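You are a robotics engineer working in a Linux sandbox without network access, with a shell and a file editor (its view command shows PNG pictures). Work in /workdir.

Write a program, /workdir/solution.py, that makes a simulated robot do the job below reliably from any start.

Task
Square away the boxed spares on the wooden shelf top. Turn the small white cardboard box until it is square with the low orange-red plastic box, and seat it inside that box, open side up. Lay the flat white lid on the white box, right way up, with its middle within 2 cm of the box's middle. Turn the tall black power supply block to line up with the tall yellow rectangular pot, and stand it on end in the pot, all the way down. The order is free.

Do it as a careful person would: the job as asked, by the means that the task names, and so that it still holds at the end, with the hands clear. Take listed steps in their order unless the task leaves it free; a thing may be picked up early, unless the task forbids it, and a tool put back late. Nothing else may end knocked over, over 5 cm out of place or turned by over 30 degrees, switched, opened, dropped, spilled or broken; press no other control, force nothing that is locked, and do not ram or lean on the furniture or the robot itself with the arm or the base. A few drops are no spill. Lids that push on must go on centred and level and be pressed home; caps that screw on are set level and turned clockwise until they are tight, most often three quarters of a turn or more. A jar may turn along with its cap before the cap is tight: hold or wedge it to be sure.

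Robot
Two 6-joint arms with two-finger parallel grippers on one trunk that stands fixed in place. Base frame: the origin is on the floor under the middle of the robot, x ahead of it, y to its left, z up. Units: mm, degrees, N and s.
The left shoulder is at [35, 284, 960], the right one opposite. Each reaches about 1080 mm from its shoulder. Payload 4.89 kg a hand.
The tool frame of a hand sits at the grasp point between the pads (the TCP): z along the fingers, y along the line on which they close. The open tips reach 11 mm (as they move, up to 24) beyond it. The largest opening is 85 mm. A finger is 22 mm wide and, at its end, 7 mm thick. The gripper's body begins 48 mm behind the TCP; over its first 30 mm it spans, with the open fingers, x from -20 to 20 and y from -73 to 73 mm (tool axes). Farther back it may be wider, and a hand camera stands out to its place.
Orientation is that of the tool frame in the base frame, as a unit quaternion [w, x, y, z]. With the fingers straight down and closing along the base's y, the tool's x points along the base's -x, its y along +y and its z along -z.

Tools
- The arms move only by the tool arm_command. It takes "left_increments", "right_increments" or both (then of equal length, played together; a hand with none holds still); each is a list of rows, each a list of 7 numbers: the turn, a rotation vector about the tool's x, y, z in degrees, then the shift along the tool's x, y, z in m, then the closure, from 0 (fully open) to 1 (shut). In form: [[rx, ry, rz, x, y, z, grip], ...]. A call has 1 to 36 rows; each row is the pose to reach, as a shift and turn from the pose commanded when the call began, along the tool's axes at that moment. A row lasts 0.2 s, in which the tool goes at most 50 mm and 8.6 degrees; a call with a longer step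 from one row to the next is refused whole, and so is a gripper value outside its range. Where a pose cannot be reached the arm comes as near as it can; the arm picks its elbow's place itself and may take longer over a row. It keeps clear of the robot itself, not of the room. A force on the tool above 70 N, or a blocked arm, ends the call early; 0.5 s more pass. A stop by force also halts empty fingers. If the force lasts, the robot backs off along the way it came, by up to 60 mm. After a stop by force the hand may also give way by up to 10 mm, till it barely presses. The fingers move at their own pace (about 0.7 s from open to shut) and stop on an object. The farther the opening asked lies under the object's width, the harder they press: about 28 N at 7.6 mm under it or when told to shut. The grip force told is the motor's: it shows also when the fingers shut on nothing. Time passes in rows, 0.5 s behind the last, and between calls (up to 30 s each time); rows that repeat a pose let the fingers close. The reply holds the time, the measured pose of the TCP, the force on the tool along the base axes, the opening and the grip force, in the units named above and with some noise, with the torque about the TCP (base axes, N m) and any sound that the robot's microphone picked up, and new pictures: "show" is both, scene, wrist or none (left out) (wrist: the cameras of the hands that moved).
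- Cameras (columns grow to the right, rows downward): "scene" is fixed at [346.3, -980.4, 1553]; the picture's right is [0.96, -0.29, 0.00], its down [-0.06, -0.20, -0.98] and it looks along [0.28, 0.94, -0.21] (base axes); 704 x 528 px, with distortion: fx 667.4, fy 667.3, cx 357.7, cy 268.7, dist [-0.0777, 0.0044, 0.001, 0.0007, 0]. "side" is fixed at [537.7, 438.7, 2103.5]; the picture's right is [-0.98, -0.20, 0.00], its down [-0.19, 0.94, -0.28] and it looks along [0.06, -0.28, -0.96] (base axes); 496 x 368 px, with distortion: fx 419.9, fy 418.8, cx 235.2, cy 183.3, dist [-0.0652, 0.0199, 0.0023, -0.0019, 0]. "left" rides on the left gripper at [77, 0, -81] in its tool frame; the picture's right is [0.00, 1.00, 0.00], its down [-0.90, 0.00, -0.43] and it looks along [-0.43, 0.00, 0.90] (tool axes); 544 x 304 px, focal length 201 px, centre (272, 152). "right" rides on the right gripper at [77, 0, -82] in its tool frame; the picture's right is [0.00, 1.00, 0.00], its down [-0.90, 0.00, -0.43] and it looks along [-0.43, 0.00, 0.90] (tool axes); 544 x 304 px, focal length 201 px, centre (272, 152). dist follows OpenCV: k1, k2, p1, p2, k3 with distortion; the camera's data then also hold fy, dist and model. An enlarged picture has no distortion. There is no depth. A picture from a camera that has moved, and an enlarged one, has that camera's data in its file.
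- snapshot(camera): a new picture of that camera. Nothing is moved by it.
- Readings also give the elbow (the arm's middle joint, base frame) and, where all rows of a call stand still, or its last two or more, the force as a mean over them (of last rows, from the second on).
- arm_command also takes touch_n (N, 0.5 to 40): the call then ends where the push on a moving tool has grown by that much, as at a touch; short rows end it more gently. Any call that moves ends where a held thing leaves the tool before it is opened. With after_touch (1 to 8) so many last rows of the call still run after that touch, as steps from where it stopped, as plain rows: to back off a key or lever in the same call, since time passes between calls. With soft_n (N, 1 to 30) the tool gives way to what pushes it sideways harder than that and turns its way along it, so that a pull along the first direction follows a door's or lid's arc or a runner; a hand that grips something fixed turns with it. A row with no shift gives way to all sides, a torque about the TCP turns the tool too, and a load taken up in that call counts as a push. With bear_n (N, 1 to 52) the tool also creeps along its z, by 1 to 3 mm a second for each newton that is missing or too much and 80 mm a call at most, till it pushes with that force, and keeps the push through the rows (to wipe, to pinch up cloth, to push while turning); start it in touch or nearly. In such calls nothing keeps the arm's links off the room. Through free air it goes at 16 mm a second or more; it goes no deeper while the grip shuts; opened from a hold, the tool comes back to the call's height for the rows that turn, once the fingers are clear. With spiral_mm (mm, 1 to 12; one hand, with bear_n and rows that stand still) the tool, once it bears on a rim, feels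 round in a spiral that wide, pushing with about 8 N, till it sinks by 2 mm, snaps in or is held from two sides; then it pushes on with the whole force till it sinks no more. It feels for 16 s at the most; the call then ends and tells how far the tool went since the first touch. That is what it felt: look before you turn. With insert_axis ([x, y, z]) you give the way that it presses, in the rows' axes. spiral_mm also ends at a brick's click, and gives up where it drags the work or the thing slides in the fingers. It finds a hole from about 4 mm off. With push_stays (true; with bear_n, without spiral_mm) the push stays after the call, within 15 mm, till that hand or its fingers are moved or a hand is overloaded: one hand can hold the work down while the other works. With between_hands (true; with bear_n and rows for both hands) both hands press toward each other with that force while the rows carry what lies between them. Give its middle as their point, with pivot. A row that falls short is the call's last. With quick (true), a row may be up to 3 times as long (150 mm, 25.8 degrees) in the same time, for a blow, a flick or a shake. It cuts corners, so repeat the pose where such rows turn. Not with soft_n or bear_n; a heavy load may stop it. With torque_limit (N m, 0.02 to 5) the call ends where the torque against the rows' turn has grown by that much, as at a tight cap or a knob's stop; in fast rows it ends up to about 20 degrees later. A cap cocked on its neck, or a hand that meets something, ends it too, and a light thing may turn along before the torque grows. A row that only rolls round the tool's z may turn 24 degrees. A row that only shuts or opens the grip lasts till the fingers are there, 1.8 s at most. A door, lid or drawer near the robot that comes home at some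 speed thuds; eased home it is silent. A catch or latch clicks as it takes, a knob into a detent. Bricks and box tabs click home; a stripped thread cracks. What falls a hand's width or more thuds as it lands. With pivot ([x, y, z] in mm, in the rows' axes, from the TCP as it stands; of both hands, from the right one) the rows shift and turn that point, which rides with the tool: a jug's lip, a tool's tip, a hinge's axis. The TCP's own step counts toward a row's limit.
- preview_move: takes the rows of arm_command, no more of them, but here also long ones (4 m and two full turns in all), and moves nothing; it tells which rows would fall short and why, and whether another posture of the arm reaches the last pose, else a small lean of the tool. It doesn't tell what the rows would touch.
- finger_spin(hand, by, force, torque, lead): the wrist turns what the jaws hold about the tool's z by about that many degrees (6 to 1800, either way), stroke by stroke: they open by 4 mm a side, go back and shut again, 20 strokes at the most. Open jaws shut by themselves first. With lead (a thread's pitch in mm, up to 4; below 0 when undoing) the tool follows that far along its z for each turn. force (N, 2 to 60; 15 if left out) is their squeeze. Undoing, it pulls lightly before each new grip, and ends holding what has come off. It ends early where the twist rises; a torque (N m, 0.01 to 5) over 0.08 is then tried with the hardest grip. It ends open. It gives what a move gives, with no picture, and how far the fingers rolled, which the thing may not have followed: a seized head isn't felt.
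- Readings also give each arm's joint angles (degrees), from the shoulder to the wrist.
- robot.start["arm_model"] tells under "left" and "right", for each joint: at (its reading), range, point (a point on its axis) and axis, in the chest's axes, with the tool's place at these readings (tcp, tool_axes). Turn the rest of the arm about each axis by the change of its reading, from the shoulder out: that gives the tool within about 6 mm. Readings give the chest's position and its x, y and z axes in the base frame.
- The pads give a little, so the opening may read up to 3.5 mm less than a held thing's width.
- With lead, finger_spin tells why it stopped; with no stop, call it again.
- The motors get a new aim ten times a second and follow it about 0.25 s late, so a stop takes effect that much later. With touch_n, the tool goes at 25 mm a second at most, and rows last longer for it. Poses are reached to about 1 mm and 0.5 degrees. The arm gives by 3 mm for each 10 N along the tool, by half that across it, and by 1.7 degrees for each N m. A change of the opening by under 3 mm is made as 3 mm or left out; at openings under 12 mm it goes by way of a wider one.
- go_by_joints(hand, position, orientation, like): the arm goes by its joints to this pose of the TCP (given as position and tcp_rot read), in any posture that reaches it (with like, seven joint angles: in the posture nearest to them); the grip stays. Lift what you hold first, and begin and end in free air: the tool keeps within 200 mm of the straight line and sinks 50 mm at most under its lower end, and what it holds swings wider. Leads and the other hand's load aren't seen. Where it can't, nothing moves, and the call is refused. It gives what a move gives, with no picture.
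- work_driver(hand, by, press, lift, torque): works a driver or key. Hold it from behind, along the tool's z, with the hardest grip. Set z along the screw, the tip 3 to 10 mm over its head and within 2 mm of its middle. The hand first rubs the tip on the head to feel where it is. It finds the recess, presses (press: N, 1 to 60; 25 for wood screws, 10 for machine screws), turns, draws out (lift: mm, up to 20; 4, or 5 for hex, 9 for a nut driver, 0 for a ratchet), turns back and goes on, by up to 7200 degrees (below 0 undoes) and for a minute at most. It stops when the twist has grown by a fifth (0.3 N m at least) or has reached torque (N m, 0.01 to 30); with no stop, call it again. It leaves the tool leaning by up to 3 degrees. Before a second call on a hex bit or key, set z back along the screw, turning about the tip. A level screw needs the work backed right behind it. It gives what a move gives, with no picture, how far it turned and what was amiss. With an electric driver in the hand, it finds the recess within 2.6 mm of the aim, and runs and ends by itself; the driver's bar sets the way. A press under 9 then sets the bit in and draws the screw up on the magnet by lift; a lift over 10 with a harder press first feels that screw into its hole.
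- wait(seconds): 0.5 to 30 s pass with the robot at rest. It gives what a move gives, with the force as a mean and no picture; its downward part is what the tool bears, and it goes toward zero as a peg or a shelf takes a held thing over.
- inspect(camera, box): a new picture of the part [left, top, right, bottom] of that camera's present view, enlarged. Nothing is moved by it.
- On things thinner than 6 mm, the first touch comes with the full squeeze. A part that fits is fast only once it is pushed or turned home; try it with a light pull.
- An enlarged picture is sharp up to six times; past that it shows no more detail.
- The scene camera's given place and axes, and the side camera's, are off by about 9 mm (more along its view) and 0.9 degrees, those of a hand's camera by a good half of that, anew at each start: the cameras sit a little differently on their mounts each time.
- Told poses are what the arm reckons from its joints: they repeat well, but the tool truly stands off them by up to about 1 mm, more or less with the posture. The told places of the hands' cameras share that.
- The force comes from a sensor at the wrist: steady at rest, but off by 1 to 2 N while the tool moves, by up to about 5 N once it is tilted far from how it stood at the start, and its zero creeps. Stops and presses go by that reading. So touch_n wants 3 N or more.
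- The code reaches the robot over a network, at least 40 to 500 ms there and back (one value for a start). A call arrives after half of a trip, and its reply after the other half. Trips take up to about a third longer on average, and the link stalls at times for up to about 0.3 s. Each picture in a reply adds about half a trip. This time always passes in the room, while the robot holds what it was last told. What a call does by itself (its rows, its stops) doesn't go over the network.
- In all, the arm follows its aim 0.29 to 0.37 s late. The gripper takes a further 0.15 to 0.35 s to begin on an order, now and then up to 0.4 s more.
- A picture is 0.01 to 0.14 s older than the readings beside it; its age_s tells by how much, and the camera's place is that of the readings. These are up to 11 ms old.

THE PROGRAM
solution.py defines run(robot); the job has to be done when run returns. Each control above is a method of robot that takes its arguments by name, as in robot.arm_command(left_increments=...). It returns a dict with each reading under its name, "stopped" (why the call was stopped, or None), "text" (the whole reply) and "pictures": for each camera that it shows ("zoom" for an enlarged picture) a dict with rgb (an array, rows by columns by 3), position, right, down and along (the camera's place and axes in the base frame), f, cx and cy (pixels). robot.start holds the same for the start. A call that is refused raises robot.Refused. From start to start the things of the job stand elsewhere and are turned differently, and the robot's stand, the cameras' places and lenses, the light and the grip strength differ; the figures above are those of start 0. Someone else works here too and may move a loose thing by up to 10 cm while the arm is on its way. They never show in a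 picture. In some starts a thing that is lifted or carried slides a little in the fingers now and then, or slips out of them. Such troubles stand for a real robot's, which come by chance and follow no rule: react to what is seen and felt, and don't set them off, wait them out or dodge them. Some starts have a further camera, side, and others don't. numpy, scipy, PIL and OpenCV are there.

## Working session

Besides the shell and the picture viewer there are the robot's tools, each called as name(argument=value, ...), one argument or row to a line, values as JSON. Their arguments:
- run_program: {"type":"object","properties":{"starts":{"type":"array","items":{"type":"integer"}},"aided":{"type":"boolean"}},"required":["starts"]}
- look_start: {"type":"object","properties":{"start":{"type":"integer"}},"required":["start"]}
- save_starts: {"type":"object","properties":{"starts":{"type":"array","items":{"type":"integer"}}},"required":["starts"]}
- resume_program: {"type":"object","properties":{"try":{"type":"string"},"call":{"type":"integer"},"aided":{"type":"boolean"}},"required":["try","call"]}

Start 0 reads:
time_s: 0.0
left_position: [306.9, 238.1, 1396.5]
left_tcp_rot: [0.001, -0.001, 1.0, 0.0]
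left_force: [0.0, 0.0, 0.0]
left_moment: [0.0, 0.0, 0.0]
left_gripper_width: 85.3
left_grasp_force: 0.1
left_joint angles: [10.5, -15.1, 0.0, 62.0, 47.0, 90.0, 10.5]
left_elbow: [-49.9, 433.2, 1370.0]
right_position: [383.1, -61.3, 1340.3]
right_tcp_rot: [0.0, -0.001, 1.0, 0.0]
right_force: [0.0, 0.0, 0.0]
right_moment: [0.0, 0.0, 0.0]
right_gripper_width: 85.3
right_grasp_force: 0.0
right_joint angles: [31.9, 3.5, 0.0, 56.2, 59.6, 90.0, 31.8]
right_elbow: [78.1, -400.0, 1384.2]
chest position: [-0.3, -0.0, 959.9]
chest axes: [[1.0, 0.0004, 0.0], [-0.0004, 1.0, 0.0], [0.0, 0.0, 1.0]]
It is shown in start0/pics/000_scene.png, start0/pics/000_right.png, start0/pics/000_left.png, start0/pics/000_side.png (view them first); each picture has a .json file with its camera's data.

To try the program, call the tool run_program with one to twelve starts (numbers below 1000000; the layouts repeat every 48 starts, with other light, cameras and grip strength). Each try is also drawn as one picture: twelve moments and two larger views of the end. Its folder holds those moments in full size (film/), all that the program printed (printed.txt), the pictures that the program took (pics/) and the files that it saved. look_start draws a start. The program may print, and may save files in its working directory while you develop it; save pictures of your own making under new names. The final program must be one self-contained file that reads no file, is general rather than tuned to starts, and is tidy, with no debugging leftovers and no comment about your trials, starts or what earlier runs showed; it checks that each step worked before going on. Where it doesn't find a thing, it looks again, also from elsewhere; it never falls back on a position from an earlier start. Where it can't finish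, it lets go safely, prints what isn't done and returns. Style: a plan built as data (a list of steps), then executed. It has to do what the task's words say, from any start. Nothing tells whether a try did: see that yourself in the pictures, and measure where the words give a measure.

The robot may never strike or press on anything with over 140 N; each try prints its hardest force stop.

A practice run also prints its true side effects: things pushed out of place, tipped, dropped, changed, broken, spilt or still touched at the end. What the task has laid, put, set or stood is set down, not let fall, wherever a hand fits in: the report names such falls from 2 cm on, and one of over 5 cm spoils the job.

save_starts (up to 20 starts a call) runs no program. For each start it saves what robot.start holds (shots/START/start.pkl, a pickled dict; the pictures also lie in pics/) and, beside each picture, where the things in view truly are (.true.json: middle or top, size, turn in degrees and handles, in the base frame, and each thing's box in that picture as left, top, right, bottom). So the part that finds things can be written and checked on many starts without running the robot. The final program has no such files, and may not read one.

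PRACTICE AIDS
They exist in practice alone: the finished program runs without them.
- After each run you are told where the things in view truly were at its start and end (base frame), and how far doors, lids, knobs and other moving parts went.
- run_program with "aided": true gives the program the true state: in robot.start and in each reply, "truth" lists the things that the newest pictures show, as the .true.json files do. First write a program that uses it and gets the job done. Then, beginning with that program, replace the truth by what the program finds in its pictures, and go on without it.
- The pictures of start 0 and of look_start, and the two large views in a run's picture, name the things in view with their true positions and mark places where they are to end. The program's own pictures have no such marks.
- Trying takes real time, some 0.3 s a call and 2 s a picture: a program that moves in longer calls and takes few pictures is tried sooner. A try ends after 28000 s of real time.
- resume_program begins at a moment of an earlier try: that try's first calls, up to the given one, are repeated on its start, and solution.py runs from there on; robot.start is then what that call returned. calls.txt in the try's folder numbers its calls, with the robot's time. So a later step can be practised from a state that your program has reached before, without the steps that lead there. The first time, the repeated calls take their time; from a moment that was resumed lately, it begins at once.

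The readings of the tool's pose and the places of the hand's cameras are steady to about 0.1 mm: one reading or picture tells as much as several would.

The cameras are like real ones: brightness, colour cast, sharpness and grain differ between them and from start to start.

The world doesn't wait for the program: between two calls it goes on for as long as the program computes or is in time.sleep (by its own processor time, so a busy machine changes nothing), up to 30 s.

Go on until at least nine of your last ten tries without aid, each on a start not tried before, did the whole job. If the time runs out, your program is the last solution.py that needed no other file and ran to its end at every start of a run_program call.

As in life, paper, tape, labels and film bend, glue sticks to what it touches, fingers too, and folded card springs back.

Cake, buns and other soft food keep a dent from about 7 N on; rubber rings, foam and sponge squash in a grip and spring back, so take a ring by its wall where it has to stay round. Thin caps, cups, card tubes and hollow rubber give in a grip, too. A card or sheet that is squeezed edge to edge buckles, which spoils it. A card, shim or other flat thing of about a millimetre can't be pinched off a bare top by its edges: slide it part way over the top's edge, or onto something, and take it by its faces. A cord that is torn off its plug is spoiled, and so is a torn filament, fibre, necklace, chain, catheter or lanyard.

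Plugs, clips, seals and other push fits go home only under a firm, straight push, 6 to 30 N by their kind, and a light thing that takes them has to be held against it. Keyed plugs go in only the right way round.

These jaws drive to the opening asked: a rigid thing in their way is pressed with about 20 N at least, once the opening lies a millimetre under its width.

```bash
cd /workdir; ls -laR . | head -50; cat start0/pics/*.json; nproc; free -g; python3 -c "import cv2,numpy,scipy;print(cv2.__version__,numpy.__version__,scipy.__version__)"; python3 --version
```

```text
.:
total 16
drwxr-xr-x  4 agent agent 4096 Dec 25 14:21 .
drwxr-xr-x 22 root  root  4096 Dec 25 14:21 ..
drwxr-xr-x  2 agent agent 4096 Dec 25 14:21 pics
drwxr-xr-x  3 agent agent 4096 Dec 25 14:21 start0

./pics:
total 8
drwxr-xr-x 2 agent agent 4096 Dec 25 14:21 .
drwxr-xr-x 4 agent agent 4096 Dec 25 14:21 ..

./start0:
total 12
drwxr-xr-x 3 agent agent 4096 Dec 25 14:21 .
drwxr-xr-x 4 agent agent 4096 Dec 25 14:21 ..
drwxr-xr-x 2 agent agent 4096 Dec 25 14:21 pics

./start0/pics:
total 1404
drwxr-xr-x 2 agent agent   4096 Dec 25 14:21 .
drwxr-xr-x 3 agent agent   4096 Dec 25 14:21 ..
-rw-r--r-- 1 agent agent    192 Jan  1  1970 000_left.json
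-rw-r--r-- 1 agent agent 277913 Jan  1  1970 000_left.png
-rw-r--r-- 1 agent agent    195 Jan  1  1970 000_right.json
-rw-r--r-- 1 agent agent 259016 Jan  1  1970 000_right.png
-rw-r--r-- 1 agent agent    273 Jan  1  1970 000_scene.json
-rw-r--r-- 1 agent agent 574696 Jan  1  1970 000_scene.png
-rw-r--r-- 1 agent agent    274 Jan  1  1970 000_side.json
-rw-r--r-- 1 agent agent 292533 Jan  1  1970 000_side.png
{"position": [230.7, 238.1, 1477.7], "right": [-0.0008, 1.0, -0.0003], "down": [0.901, 0.0008, 0.4339], "along": [0.4339, 0.0001, -0.901], "f": 201.4, "cx": 272.0, "cy": 152.0, "age_s": 0.038}{"position": [306.8, -61.1, 1421.6], "right": [-0.0005, 1.0, -0.0008], "down": [0.9022, 0.0008, 0.4313], "along": [0.4313, -0.0005, -0.9022], "f": 201.4, "cx": 272.0, "cy": 152.0, "age_s": 0.056}{"position": [346.3, -980.4, 1553.0], "right": [0.9574, -0.2889, 0.0], "down": [-0.061, -0.2022, -0.9774], "along": [0.2824, 0.9358, -0.2112], "f": 667.4, "cx": 357.7, "cy": 268.7, "fy": 667.3, "dist": [-0.0777, 0.0044, 0.001, 0.0007, 0], "model": "radial", "age_s": 0.074}{"position": [537.7, 438.7, 2103.5], "right": [-0.9796, -0.2009, 0.0], "down": [-0.1926, 0.939, -0.2848], "along": [0.0572, -0.279, -0.9586], "f": 419.9, "cx": 235.2, "cy": 183.3, "fy": 418.8, "dist": [-0.0652, 0.0199, 0.0023, -0.0019, 0], "model": "radial", "age_s": 0.095}2
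               total        used        free      shared  buff/cache   available
Mem:               3           0           3           0           0           3
Swap:              0           0           0
4.12.0 2.3.5 1.16.1
Python 3.13.15
```

View /workdir/start0/pics/000_scene.png

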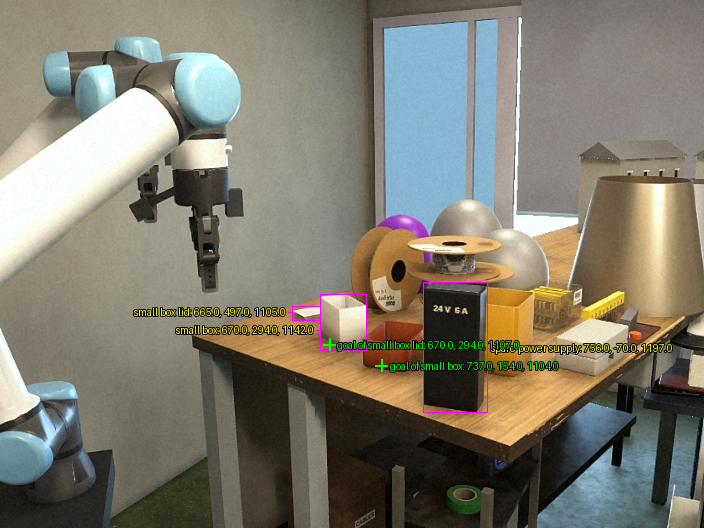

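View /workdir/start0/pics/000_right.png

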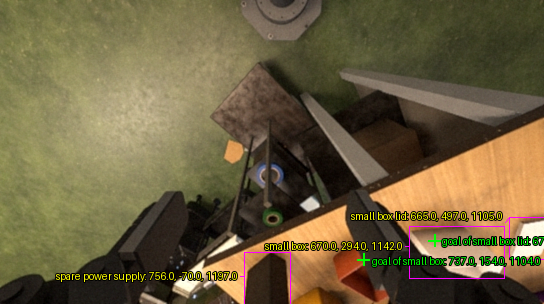

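View /workdir/start0/pics/000_left.png

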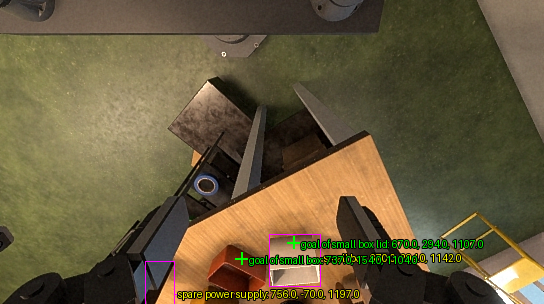

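View /workdir/start0/pics/000_side.png

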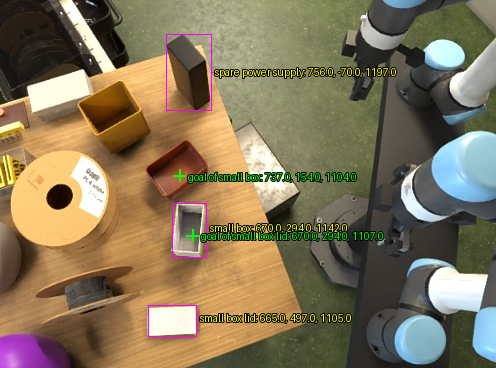

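save_starts(
  starts=[0,1,2,3,4,5,6,7,8,9,10,11,12,13,14,15,16,17,18,19],
)

```text
shots/0: start.pkl, pics/000_scene.true.json, pics/000_right.true.json, pics/000_left.true.json, pics/000_side.true.json
shots/1: start.pkl, pics/000_scene.true.json, pics/000_right.true.json, pics/000_left.true.json, pics/000_side.true.json
shots/2: start.pkl, pics/000_scene.true.json, pics/000_right.true.json, pics/000_left.true.json, pics/000_side.true.json
shots/3: start.pkl, pics/000_scene.true.json, pics/000_right.true.json, pics/000_left.true.json, pics/000_side.true.json
shots/4: start.pkl, pics/000_scene.true.json, pics/000_right.true.json, pics/000_left.true.json, pics/000_side.true.json
shots/5: start.pkl, pics/000_scene.true.json, pics/000_right.true.json, pics/000_left.true.json, pics/000_side.true.json
shots/6: start.pkl, pics/000_scene.true.json, pics/000_right.true.json, pics/000_left.true.json, pics/000_side.true.json
shots/7: start.pkl, pics/000_scene.true.json, pics/000_right.true.json, pics/000_left.true.json, pics/000_side.true.json
shots/8: start.pkl, pics/000_scene.true.json, pics/000_right.true.json, pics/000_left.true.json, pics/000_side.true.json
shots/9: start.pkl, pics/000_scene.true.json, pics/000_right.true.json, pics/000_left.true.json, pics/000_side.true.json
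shots/10: start.pkl, pics/000_scene.true.json, pics/000_right.true.json, pics/000_left.true.json, pics/000_side.true.json
shots/11: start.pkl, pics/000_scene.true.json, pics/000_right.true.json, pics/000_left.true.json, pics/000_side.true.json
shots/12: start.pkl, pics/000_scene.true.json, pics/000_right.true.json, pics/000_left.true.json, pics/000_side.true.json
shots/13: start.pkl, pics/000_scene.true.json, pics/000_right.true.json, pics/000_left.true.json, pics/000_side.true.json
shots/14: start.pkl, pics/000_scene.true.json, pics/000_right.true.json, pics/000_left.true.json, pics/000_side.true.json
shots/15: start.pkl, pics/000_scene.true.json, pics/000_right.true.json, pics/000_left.true.json, pics/000_side.true.json
shots/16: start.pkl, pics/000_scene.true.json, pics/000_right.true.json, pics/000_left.true.json, pics/000_side.true.json
shots/17: start.pkl, pics/000_scene.true.json, pics/000_right.true.json, pics/000_left.true.json, pics/000_side.true.json
shots/18: start.pkl, pics/000_scene.true.json, pics/000_right.true.json, pics/000_left.true.json, pics/000_side.true.json
shots/19: start.pkl, pics/000_scene.true.json, pics/000_right.true.json, pics/000_left.true.json, pics/000_side.true.json
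```

```bash
cd /workdir; ls -R shots/1; for f in shots/0/pics/*.true.json; do echo $f; cat $f; echo; done; python3 -c "
import pickle
d=pickle.load(open('shots/0/start.pkl','rb'))
for k,v in d.items():
    if k=='pictures':
        for c,p in v.items(): print(c,{a:(b.shape if a=='rgb' else b) for a,b in p.items()})
    else: print(k,repr(v))
"
```

```text
shots/1:
pics
start.pkl

shots/1/pics:
000_left.json
000_left.png
000_left.true.json
000_right.json
000_right.png
000_right.true.json
000_scene.json
000_scene.png
000_scene.true.json
000_side.json
000_side.png
000_side.true.json
shots/0/pics/000_left.true.json
{"time_s": 0.0, "things": [{"name": "small box", "centre": [670.0, 294.0, 1142.0], "size": [108.0, 60.0, 85.0], "yaw": -82.0, "tilt": 0, "foot_top_z": [1100.0, 1185.0], "box": [269, 234, 320, 286]}, {"name": "orange case", "top": [737.0, 154.0, 1104.0], "size": [124.0, 84.0], "yaw": 50.0}, {"name": "small box lid", "centre": [665.0, 497.0, 1105.0], "size": [108.0, 60.0, 11.0], "yaw": 15.0, "tilt": 0, "foot_top_z": [1100.0, 1111.0]}, {"name": "spare power supply", "centre": [756.0, -70.0, 1197.0], "size": [50.0, 90.0, 195.0], "yaw": -130.0, "tilt": 0, "foot_top_z": [1100.0, 1295.0], "box": [145, 261, 174, 304]}]}
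shots/0/pics/000_right.true.json
{"time_s": 0.0, "things": [{"name": "small box", "centre": [670.0, 294.0, 1142.0], "size": [108.0, 60.0, 85.0], "yaw": -82.0, "tilt": 0, "foot_top_z": [1100.0, 1185.0], "box": [409, 226, 504, 278]}, {"name": "orange case", "top": [737.0, 154.0, 1104.0], "size": [124.0, 84.0], "yaw": 50.0}, {"name": "small box lid", "centre": [665.0, 497.0, 1105.0], "size": [108.0, 60.0, 11.0], "yaw": 15.0, "tilt": 0, "foot_top_z": [1100.0, 1111.0], "box": [509, 217, 544, 259]}, {"name": "spare power supply", "centre": [756.0, -70.0, 1197.0], "size": [50.0, 90.0, 195.0], "yaw": -130.0, "tilt": 0, "foot_top_z": [1100.0, 1295.0], "box": [244, 252, 290, 304]}]}
shots/0/pics/000_scene.true.json
{"time_s": 0.0, "things": [{"name": "small box", "centre": [670.0, 294.0, 1142.0], "size": [108.0, 60.0, 85.0], "yaw": -82.0, "tilt": 0, "foot_top_z": [1100.0, 1185.0], "box": [320, 294, 366, 350]}, {"name": "orange case", "top": [737.0, 154.0, 1104.0], "size": [124.0, 84.0], "yaw": 50.0}, {"name": "small box lid", "centre": [665.0, 497.0, 1105.0], "size": [108.0, 60.0, 11.0], "yaw": 15.0, "tilt": 0, "foot_top_z": [1100.0, 1111.0], "box": [292, 306, 320, 320]}, {"name": "spare power supply", "centre": [756.0, -70.0, 1197.0], "size": [50.0, 90.0, 195.0], "yaw": -130.0, "tilt": 0, "foot_top_z": [1100.0, 1295.0], "box": [423, 282, 487, 412]}]}
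shots/0/pics/000_side.true.json
{"time_s": 0.0, "things": [{"name": "small box", "centre": [670.0, 294.0, 1142.0], "size": [108.0, 60.0, 85.0], "yaw": -82.0, "tilt": 0, "foot_top_z": [1100.0, 1185.0], "box": [172, 203, 206, 257]}, {"name": "orange case", "top": [737.0, 154.0, 1104.0], "size": [124.0, 84.0], "yaw": 50.0}, {"name": "small box lid", "centre": [665.0, 497.0, 1105.0], "size": [108.0, 60.0, 11.0], "yaw": 15.0, "tilt": 0, "foot_top_z": [1100.0, 1111.0], "box": [148, 305, 196, 336]}, {"name": "spare power supply", "centre": [756.0, -70.0, 1197.0], "size": [50.0, 90.0, 195.0], "yaw": -130.0, "tilt": 0, "foot_top_z": [1100.0, 1295.0], "box": [166, 34, 211, 110]}]}
stopped None
text 'time_s: 0.0\nleft_position: [306.9, 238.1, 1396.5]\nleft_tcp_rot: [0.001, -0.001, 1.0, 0.0]\nleft_force: [0.0, 0.0, 0.0]\nleft_moment: [0.0, 0.0, 0.0]\nleft_gripper_width: 85.3\nleft_grasp_force: 0.1\nleft_joint angles: [10.5, -15.1, 0.0, 62.0, 47.0, 90.0, 10.5]\nleft_elbow: [-49.9, 433.2, 1370.0]\nright_position: [383.1, -61.3, 1340.3]\nright_tcp_rot: [0.0, -0.001, 1.0, 0.0]\nright_force: [0.0, 0.0, 0.0]\nright_moment: [0.0, 0.0, 0.0]\nright_gripper_width: 85.3\nright_grasp_force: 0.0\nright_joint angles: [31.9, 3.5, 0.0, 56.2, 59.6, 90.0, 31.8]\nright_elbow: [78.1, -400.0, 1384.2]\nchest position: [-0.3, -0.0, 959.9]\nchest axes: [[1.0, 0.0004, 0.0], [-0.0004, 1.0, 0.0], [0.0, 0.0, 1.0]]'
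time_s 0.0
left_position [306.9, 238.1, 1396.5]
left_tcp_rot [0.001, -0.001, 1.0, 0.0]
left_force [0.0, 0.0, 0.0]
left_moment [0.0, 0.0, 0.0]
left_gripper_width 85.3
left_grasp_force 0.1
left_joint angles [10.5, -15.1, 0.0, 62.0, 47.0, 90.0, 10.5]
left_elbow [-49.9, 433.2, 1370.0]
right_position [383.1, -61.3, 1340.3]
right_tcp_rot [0.0, -0.001, 1.0, 0.0]
right_force [0.0, 0.0, 0.0]
right_moment [0.0, 0.0, 0.0]
right_gripper_width 85.3
right_grasp_force 0.0
right_joint angles [31.9, 3.5, 0.0, 56.2, 59.6, 90.0, 31.8]
right_elbow [78.1, -400.0, 1384.2]
chest position [-0.3, -0.0, 959.9]
chest axes [[1.0, 0.0004, 0.0], [-0.0004, 1.0, 0.0], [0.0, 0.0, 1.0]]
scene {'position': array([ 346.3, -980.4, 1553. ]), 'right': array([ 0.9574, -0.2889,  0.    ]), 'down': array([-0.061 , -0.2022, -0.9774]), 'along': array([ 0.2824,  0.9358, -0.2112]), 'f': 667.4, 'cx': 357.7, 'cy': 268.7, 'fy': 667.3, 'dist': array([-0.0777,  0.0044,  0.001 ,  0.0007,  0.    ]), 'model': 'radial', 'age_s': 0.074, 'rgb': (528, 704, 3)}
right {'position': array([ 306.8,  -61.1, 1421.6]), 'right': array([-5.e-04,  1.e+00, -8.e-04]), 'down': array([9.022e-01, 8.000e-04, 4.313e-01]), 'along': array([ 4.313e-01, -5.000e-04, -9.022e-01]), 'f': 201.4, 'cx': 272.0, 'cy': 152.0, 'age_s': 0.056, 'rgb': (304, 544, 3)}
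left {'position': array([ 230.7,  238.1, 1477.7]), 'right': array([-8.e-04,  1.e+00, -3.e-04]), 'down': array([9.010e-01, 8.000e-04, 4.339e-01]), 'along': array([ 4.339e-01,  1.000e-04, -9.010e-01]), 'f': 201.4, 'cx': 272.0, 'cy': 152.0, 'age_s': 0.038, 'rgb': (304, 544, 3)}
side {'position': array([ 537.7,  438.7, 2103.5]), 'right': array([-0.9796, -0.2009,  0.    ]), 'down': array([-0.1926,  0.939 , -0.2848]), 'along': array([ 0.0572, -0.279 , -0.9586]), 'f': 419.9, 'cx': 235.2, 'cy': 183.3, 'fy': 418.8, 'dist': array([-0.0652,  0.0199,  0.0023, -0.0019,  0.    ]), 'model': 'radial', 'age_s': 0.095, 'rgb': (368, 496, 3)}
arm_model {'left': {'at': [10.49, -15.1, 0.0, 61.96, 47.01, 90.01, 10.53], 'range': [[-170.0, 170.0], [-95.0, 112.0], [0.0, 0.0], [2.0, 164.0], [-66.0, 273.0], [-170.0, 170.0], [-175.0, 175.0]], 'point': [[60.0, 420.0, 0.0], [34.9, 284.3, 0.0], [34.9, 284.3, 0.0], [-50.1, 433.3, 410.3], [231.2, 381.2, 678.3], [208.0, 256.3, 678.3], [306.6, 238.1, 578.6]], 'axis': [[0.0, 0.0, -1.0], [0.1821, 0.9833, 0.0], [0.0, 0.0, 0.0], [0.1821, 0.9833, 0.0], [-0.1821, -0.9833, 0.0], [0.9833, -0.1821, 0.0025], [-0.0025, 0.0002, 1.0]], 'slides': [False, False, False, False, False, False, False], 'tcp': [307.0, 238.0, 436.6], 'tool_axes': [[-1.0, -0.0007, -0.0025], [-0.0007, 1.0, -0.0002], [0.0025, -0.0002, -1.0]]}, 'right': {'at': [31.87, 3.46, 0.0, 56.16, 59.58, 90.02, 31.84], 'range': [[-170.0, 170.0], [-95.0, 112.0], [0.0, 0.0], [2.0, 164.0], [-66.0, 273.0], [-170.0, 170.0], [-175.0, 175.0]], 'point': [[60.0, -420.0, 0.0], [-12.9, -302.8, 0.0], [-12.9, -302.8, 0.0], [78.1, -400.5, 424.2], [365.3, -222.0, 622.5], [298.2, -114.1, 622.5], [383.1, -61.4, 522.4]], 'axis': [[0.0, 0.0, 1.0], [-0.528, 0.8492, 0.0], [0.0, 0.0, 0.0], [-0.528, 0.8492, 0.0], [0.528, -0.8492, 0.0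], [-0.8492, -0.528, 0.0006], [-0.0003, -0.0007, -1.0]], 'slides': [False, False, False, False, False, False, False], 'tcp': [383.1, -61.5, 380.4], 'tool_axes': [[-1.0, -0.0005, 0.0003], [-0.0005, 1.0, -0.0007], [-0.0003, -0.0007, -1.0]]}}
```

save_starts(
  starts=[20,21,22,23,24,25,26,27,28,29,30,31,32,33,34,35],
)

```text
shots/20: start.pkl, pics/000_scene.true.json, pics/000_right.true.json, pics/000_left.true.json, pics/000_side.true.json
shots/21: start.pkl, pics/000_scene.true.json, pics/000_right.true.json, pics/000_left.true.json, pics/000_side.true.json
shots/22: start.pkl, pics/000_scene.true.json, pics/000_right.true.json, pics/000_left.true.json, pics/000_side.true.json
shots/23: start.pkl, pics/000_scene.true.json, pics/000_right.true.json, pics/000_left.true.json, pics/000_side.true.json
shots/24: start.pkl, pics/000_scene.true.json, pics/000_right.true.json, pics/000_left.true.json, pics/000_side.true.json
shots/25: start.pkl, pics/000_scene.true.json, pics/000_right.true.json, pics/000_left.true.json, pics/000_side.true.json
shots/26: start.pkl, pics/000_scene.true.json, pics/000_right.true.json, pics/000_left.true.json, pics/000_side.true.json
shots/27: start.pkl, pics/000_scene.true.json, pics/000_right.true.json, pics/000_left.true.json, pics/000_side.true.json
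shots/28: start.pkl, pics/000_scene.true.json, pics/000_right.true.json, pics/000_left.true.json, pics/000_side.true.json
shots/29: start.pkl, pics/000_scene.true.json, pics/000_right.true.json, pics/000_left.true.json, pics/000_side.true.json
shots/30: start.pkl, pics/000_scene.true.json, pics/000_right.true.json, pics/000_left.true.json, pics/000_side.true.json
shots/31: start.pkl, pics/000_scene.true.json, pics/000_right.true.json, pics/000_left.true.json, pics/000_side.true.json
shots/32: start.pkl, pics/000_scene.true.json, pics/000_right.true.json, pics/000_left.true.json, pics/000_side.true.json
shots/33: start.pkl, pics/000_scene.true.json, pics/000_right.true.json, pics/000_left.true.json, pics/000_side.true.json
shots/34: start.pkl, pics/000_scene.true.json, pics/000_right.true.json, pics/000_left.true.json, pics/000_side.true.json
shots/35: start.pkl, pics/000_scene.true.json, pics/000_right.true.json, pics/000_left.true.json, pics/000_side.true.json
```

```bash
cd /workdir; mkdir -p dev; cat > dev/summ.py <<'E'
import json,glob,pickle,os
for s in sorted(int(x) for x in os.listdir('shots')):
    T={}
    for f in glob.glob(f'shots/{s}/pics/*.true.json'):
        for t in json.load(open(f))['things']: T[t['name']]=t
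    d=pickle.load(open(f'shots/{s}/start.pkl','rb'))
    o=f"{s:2d} "
    for n,t in sorted(T.items()):
        c=t.get('centre',t.get('top'))
        o+=f"|{n[-6:]} {[int(x) for x in c]} {[int(x) for x in t['size']]} {t['yaw']:.0f}"
    print(o, ''.join(k[:2] for k in d['pictures']))
E
python3 dev/summ.py
cat > dev/mont.py <<'E'
import pickle,sys,numpy as np,cv2
cam=sys.argv[1]; ss=[int(x) for x in sys.argv[3:]]
ims=[]
for s in ss:
    d=pickle.load(open(f'shots/{s}/start.pkl','rb'))
    if cam not in d['pictures']: continue
    im=d['pictures'][cam]['rgb'].copy()
    cv2.putText(im,str(s),(5,25),0,0.8,(255,0,0),2); ims.append(im)
n=3
h=max(i.shape[0] for i in ims);w=max(i.shape[1] for i in ims)
ims=[np.pad(i,((0,h-i.shape[0]),(0,w-i.shape[1]),(0,0))) for i in ims]
while len(ims)%n: ims.append(ims[0]*0)
M=np.vstack([np.hstack(ims[i:i+n]) for i in range(0,len(ims),n)])
cv2.imwrite(sys.argv[2],M[...,::-1])
E
python3 dev/mont.py scene dev/m1.png 1 2 3 4 5 6 7 8 9;python3 dev/mont.py side dev/m2.png 1 2 3 4 5 6 7 8 9 10 11 12
```

```text
 0 |e case [737, 154, 1104] [124, 84] 50|ll box [670, 294, 1142] [108, 60, 85] -82|ox lid [665, 497, 1105] [108, 60, 11] 15|supply [756, -70, 1197] [50, 90, 195] -130 scrilesi
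 1 |e case [735, 101, 1104] [124, 84] 64|ll box [617, 187, 1142] [108, 60, 85] -15|ox lid [590, 379, 1105] [108, 60, 11] 15|supply [768, -134, 1197] [50, 90, 195] -161|w case [888, -28, 1104] [94, 114] 132 scrilesi
 2 |e case [670, 38, 1104] [124, 84] 58|ic box [670, 38, 1127] [130, 90, 55] 58|ll box [689, 263, 1142] [108, 60, 85] -39|ox lid [666, 425, 1105] [108, 60, 11] 15|supply [769, -188, 1197] [50, 90, 195] -156|w case [849, -86, 1104] [94, 114] -71 scrilesi
 3 |e case [734, 66, 1104] [124, 84] -41|ll box [624, 118, 1142] [108, 60, 85] 46|ox lid [562, 357, 1105] [108, 60, 11] 15|supply [784, -70, 1197] [50, 90, 195] -114|w case [910, -3, 1104] [94, 114] -45 scrilesi
 4 |e case [828, 41, 1104] [124, 84] 56|ll box [601, 133, 1142] [108, 60, 85] 14|ox lid [665, 370, 1105] [108, 60, 11] 15|supply [842, -226, 1197] [50, 90, 195] 127|w case [945, -38, 1104] [94, 114] -45 scrilesi
 5 |e case [758, 77, 1104] [124, 84] -122|ll box [595, 198, 1142] [108, 60, 85] -55|ox lid [605, 358, 1105] [108, 60, 11] 15|supply [829, -121, 1197] [50, 90, 195] -55|w case [910, -3, 1104] [94, 114] -45 scrilesi
 6 |e case [706, -14, 1104] [124, 84] 124|ic box [706, -14, 1127] [130, 90, 55] 124|ll box [560, 163, 1142] [108, 60, 85] -2|ox lid [563, 377, 1105] [108, 60, 11] 15|supply [832, -107, 1197] [50, 90, 195] -82|w case [910, -3, 1104] [94, 114] -45 scrilesi
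 7 |e case [767, 25, 1104] [124, 84] -33|ll box [608, 89, 1142] [108, 60, 85] -80|ox lid [655, 287, 1105] [108, 60, 11] 15|supply [785, -165, 1197] [50, 90, 195] 11|w case [915, -115, 1104] [94, 114] 131 scrilesi
 8 |e case [718, 13, 1104] [124, 84] 50|ic box [718, 13, 1127] [130, 90, 55] 50|ll box [625, 157, 1142] [108, 60, 85] 97|ox lid [634, 357, 1105] [108, 60, 11] 15|supply [882, -184, 1197] [50, 90, 195] 12|w case [945, -38, 1104] [94, 114] -45 scrilesi
 9 |e case [684, -21, 1104] [124, 84] -8|ic box [684, -21, 1127] [130, 90, 55] -8|ll box [786, 146, 1142] [108, 60, 85] 137|ox lid [643, 332, 1105] [108, 60, 11] 15|supply [788, -131, 1197] [50, 90, 195] 144|w case [910, -3, 1104] [94, 114] -45 scrilesi
10 |e case [741, 17, 1104] [124, 84] -9|ll box [608, 99, 1142] [108, 60, 85] -89|ox lid [535, 272, 1105] [108, 60, 11] 15|supply [727, -167, 1197] [50, 90, 195] -107|w case [847, -110, 1104] [94, 114] -50 scrilesi
11 |e case [426, -567, 1104] [124, 84] 33|ic box [426, -567, 1127] [130, 90, 55] 33|ll box [448, -399, 1142] [108, 60, 85] 111|ox lid [605, -211, 1105] [108, 60, 11] -30|supply [465, -692, 1197] [50, 90, 195] 90 scrilesi
12 |e case [565, -531, 1104] [124, 84] -14|ic box [565, -531, 1127] [130, 90, 55] -14|ll box [513, -318, 1142] [108, 60, 85] -108|ox lid [690, -182, 1105] [108, 60, 11] -30|supply [419, -715, 1197] [50, 90, 195] -18|w case [546, -675, 1104] [94, 114] -6 scrilesi
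13 |e case [716, 133, 1104] [124, 84] -36|ll box [553, 232, 1142] [108, 60, 85] -176|ox lid [637, 462, 1105] [108, 60, 11] 15|supply [774, -98, 1197] [50, 90, 195] -45|w case [874, 32, 1104] [94, 114] -45 scrilesi
14 |e case [774, 133, 1104] [124, 84] 129|ll box [645, 187, 1142] [108, 60, 85] 30|ox lid [637, 448, 1105] [108, 60, 11] 15|supply [734, -7, 1197] [50, 90, 195] -160|w case [929, -2, 1104] [94, 114] 42 scrilesi
15 |e case [667, 5, 1104] [124, 84] -99|ic box [667, 5, 1127] [130, 90, 55] -99|ll box [646, 213, 1142] [108, 60, 85] -106|ox lid [616, 419, 1105] [108, 60, 11] 15|supply [789, -190, 1197] [50, 90, 195] 100|w case [872, 4, 1104] [94, 114] 42 scrilesi
16 |e case [691, -30, 1104] [124, 84] -158|ic box [691, -30, 1127] [130, 90, 55] -158|ll box [702, 198, 1142] [108, 60, 85] 148|ox lid [596, 346, 1105] [108, 60, 11] 15|supply [842, -120, 1197] [50, 90, 195] -110|w case [910, -3, 1104] [94, 114] -45 scrilesi
17 |e case [730, 50, 1104] [124, 84] 14|ll box [598, 130, 1142] [108, 60, 85] 41|ox lid [585, 276, 1105] [108, 60, 11] 15|supply [787, -69, 1197] [50, 90, 195] 151|w case [910, -3, 1104] [94, 114] -45 scrilesi
18 |e case [726, 191, 1104] [124, 84] 45|ll box [566, 222, 1142] [108, 60, 85] 158|ox lid [620, 366, 1105] [108, 60, 11] 15|supply [882, -57, 1197] [50, 90, 195] 59|w case [785, 54, 1104] [94, 114] -58 scrilesi
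19 |e case [673, 74, 1104] [124, 84] -45|ic box [673, 74, 1127] [130, 90, 55] -45|ll box [558, 168, 1142] [108, 60, 85] 124|ox lid [546, 356, 1105] [108, 60, 11] 15|supply [706, -78, 1197] [50, 90, 195] -87|w case [834, 7, 1104] [94, 114] -32 scrilesi
20 |e case [721, 79, 1104] [124, 84] 180|ll box [578, 212, 1142] [108, 60, 85] 76|ox lid [598, 477, 1105] [108, 60, 11] 15|supply [822, -109, 1197] [50, 90, 195] -102|w case [910, 68, 1104] [94, 114] -45 scrilesi
21 |e case [646, 49, 1104] [124, 84] -138|ic box [646, 49, 1127] [130, 90, 55] -138|ll box [536, 147, 1142] [108, 60, 85] -56|ox lid [598, 317, 1105] [108, 60, 11] 15|supply [718, -122, 1197] [50, 90, 195] -17|w case [845, -25, 1104] [94, 114] 47 scrilesi
22 |e case [671, -40, 1104] [124, 84] -24|ic box [671, -40, 1127] [130, 90, 55] -24|ll box [718, 172, 1142] [108, 60, 85] -46|ox lid [611, 325, 1105] [108, 60, 11] 15|supply [783, -123, 1197] [50, 90, 195] 132|w case [874, 32, 1104] [94, 114] -45 scrilesi
23 |e case [696, 6, 1104] [124, 84] -141|ic box [696, 6, 1127] [130, 90, 55] -141|ll box [572, 169, 1142] [108, 60, 85] -36|ox lid [563, 382, 1105] [108, 60, 11] 15|supply [856, -127, 1197] [50, 90, 195] -117|w case [910, -3, 1104] [94, 114] -45 scrilesi
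24 |e case [824, 51, 1104] [124, 84] -88|ll box [590, 141, 1142] [108, 60, 85] 95|ox lid [573, 328, 1105] [108, 60, 11] 15|supply [844, -199, 1197] [50, 90, 195] 100|w case [945, -38, 1104] [94, 114] -45 scrilesi
25 |e case [692, -1, 1104] [124, 84] 176|ic box [692, -1, 1127] [130, 90, 55] 176|ll box [621, 146, 1142] [108, 60, 85] 90|ox lid [588, 296, 1105] [108, 60, 11] 15|supply [859, -153, 1197] [50, 90, 195] -24|w case [945, -38, 1104] [94, 114] -45 scrilesi
26 |e case [789, 98, 1104] [124, 84] 125|ll box [617, 146, 1142] [108, 60, 85] -80|ox lid [641, 402, 1105] [108, 60, 11] 15|supply [894, -103, 1197] [50, 90, 195] 94|w case [945, 32, 1104] [94, 114] -45 scrilesi
27 |e case [764, -44, 1104] [124, 84] -38|ll box [566, 21, 1142] [108, 60, 85] -6|ox lid [627, 244, 1105] [108, 60, 11] 15|supply [776, -220, 1197] [50, 90, 195] 145|w case [868, -135, 1104] [94, 114] -45 scrilesi
28 |e case [814, -111, 1104] [124, 84] -125|ll box [748, 118, 1142] [108, 60, 85] -105|ox lid [689, 266, 1105] [108, 60, 11] 15|supply [869, -278, 1197] [50, 90, 195] 120|w case [970, -184, 1104] [94, 114] 144 scrilesi
29 |e case [775, 47, 1104] [124, 84] -63|ll box [573, 128, 1142] [108, 60, 85] -69|ox lid [559, 366, 1105] [108, 60, 11] 15|supply [784, -169, 1197] [50, 90, 195] -144|w case [902, -45, 1104] [94, 114] -47 scrilesi
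30 |e case [800, -46, 1104] [124, 84] 9|ll box [791, 89, 1142] [108, 60, 85] -25|ox lid [820, 229, 1105] [108, 60, 11] -30|supply [659, -39, 1197] [50, 90, 195] -170|w case [746, -228, 1104] [94, 114] 132 scrilesi
31 |e case [505, -505, 1104] [124, 84] -87|ic box [505, -505, 1127] [130, 90, 55] -87|ll box [531, -339, 1142] [108, 60, 85] 58|ox lid [739, -210, 1105] [108, 60, 11] -30|supply [372, -730, 1197] [50, 90, 195] -106|w case [540, -702, 1104] [94, 114] 81 scrilesi
32 |e case [509, -534, 1104] [124, 84] -26|ic box [509, -534, 1127] [130, 90, 55] -26|ll box [543, -346, 1142] [108, 60, 85] 126|ox lid [690, -162, 1105] [108, 60, 11] -30|supply [425, -715, 1197] [50, 90, 195] -144|w case [591, -695, 1104] [94, 114] -90 scrilesi
33 |e case [746, 92, 1104] [124, 84] -135|ic box [746, 92, 1127] [130, 90, 55] -135|ll box [566, 196, 1142] [108, 60, 85] -33|ox lid [527, 349, 1105] [108, 60, 11] 15|supply [757, -65, 1197] [50, 90, 195] 5|w case [910, -3, 1104] [94, 114] -45 scrilesi
34 |e case [742, 41, 1104] [124, 84] 30|ll box [561, 151, 1142] [108, 60, 85] -137|ox lid [531, 374, 1105] [108, 60, 11] 15|supply [825, -92, 1197] [50, 90, 195] -134|w case [910, -3, 1104] [94, 114] -45 scrilesi
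35 |e case [723, -55, 1104] [124, 84] -131|ic box [723, -55, 1127] [130, 90, 55] -131|ll box [625, 161, 1142] [108, 60, 85] 114|ox lid [546, 284, 1105] [108, 60, 11] 15|supply [832, -150, 1197] [50, 90, 195] 174|w case [910, -3, 1104] [94, 114] -45 scrilesi
```

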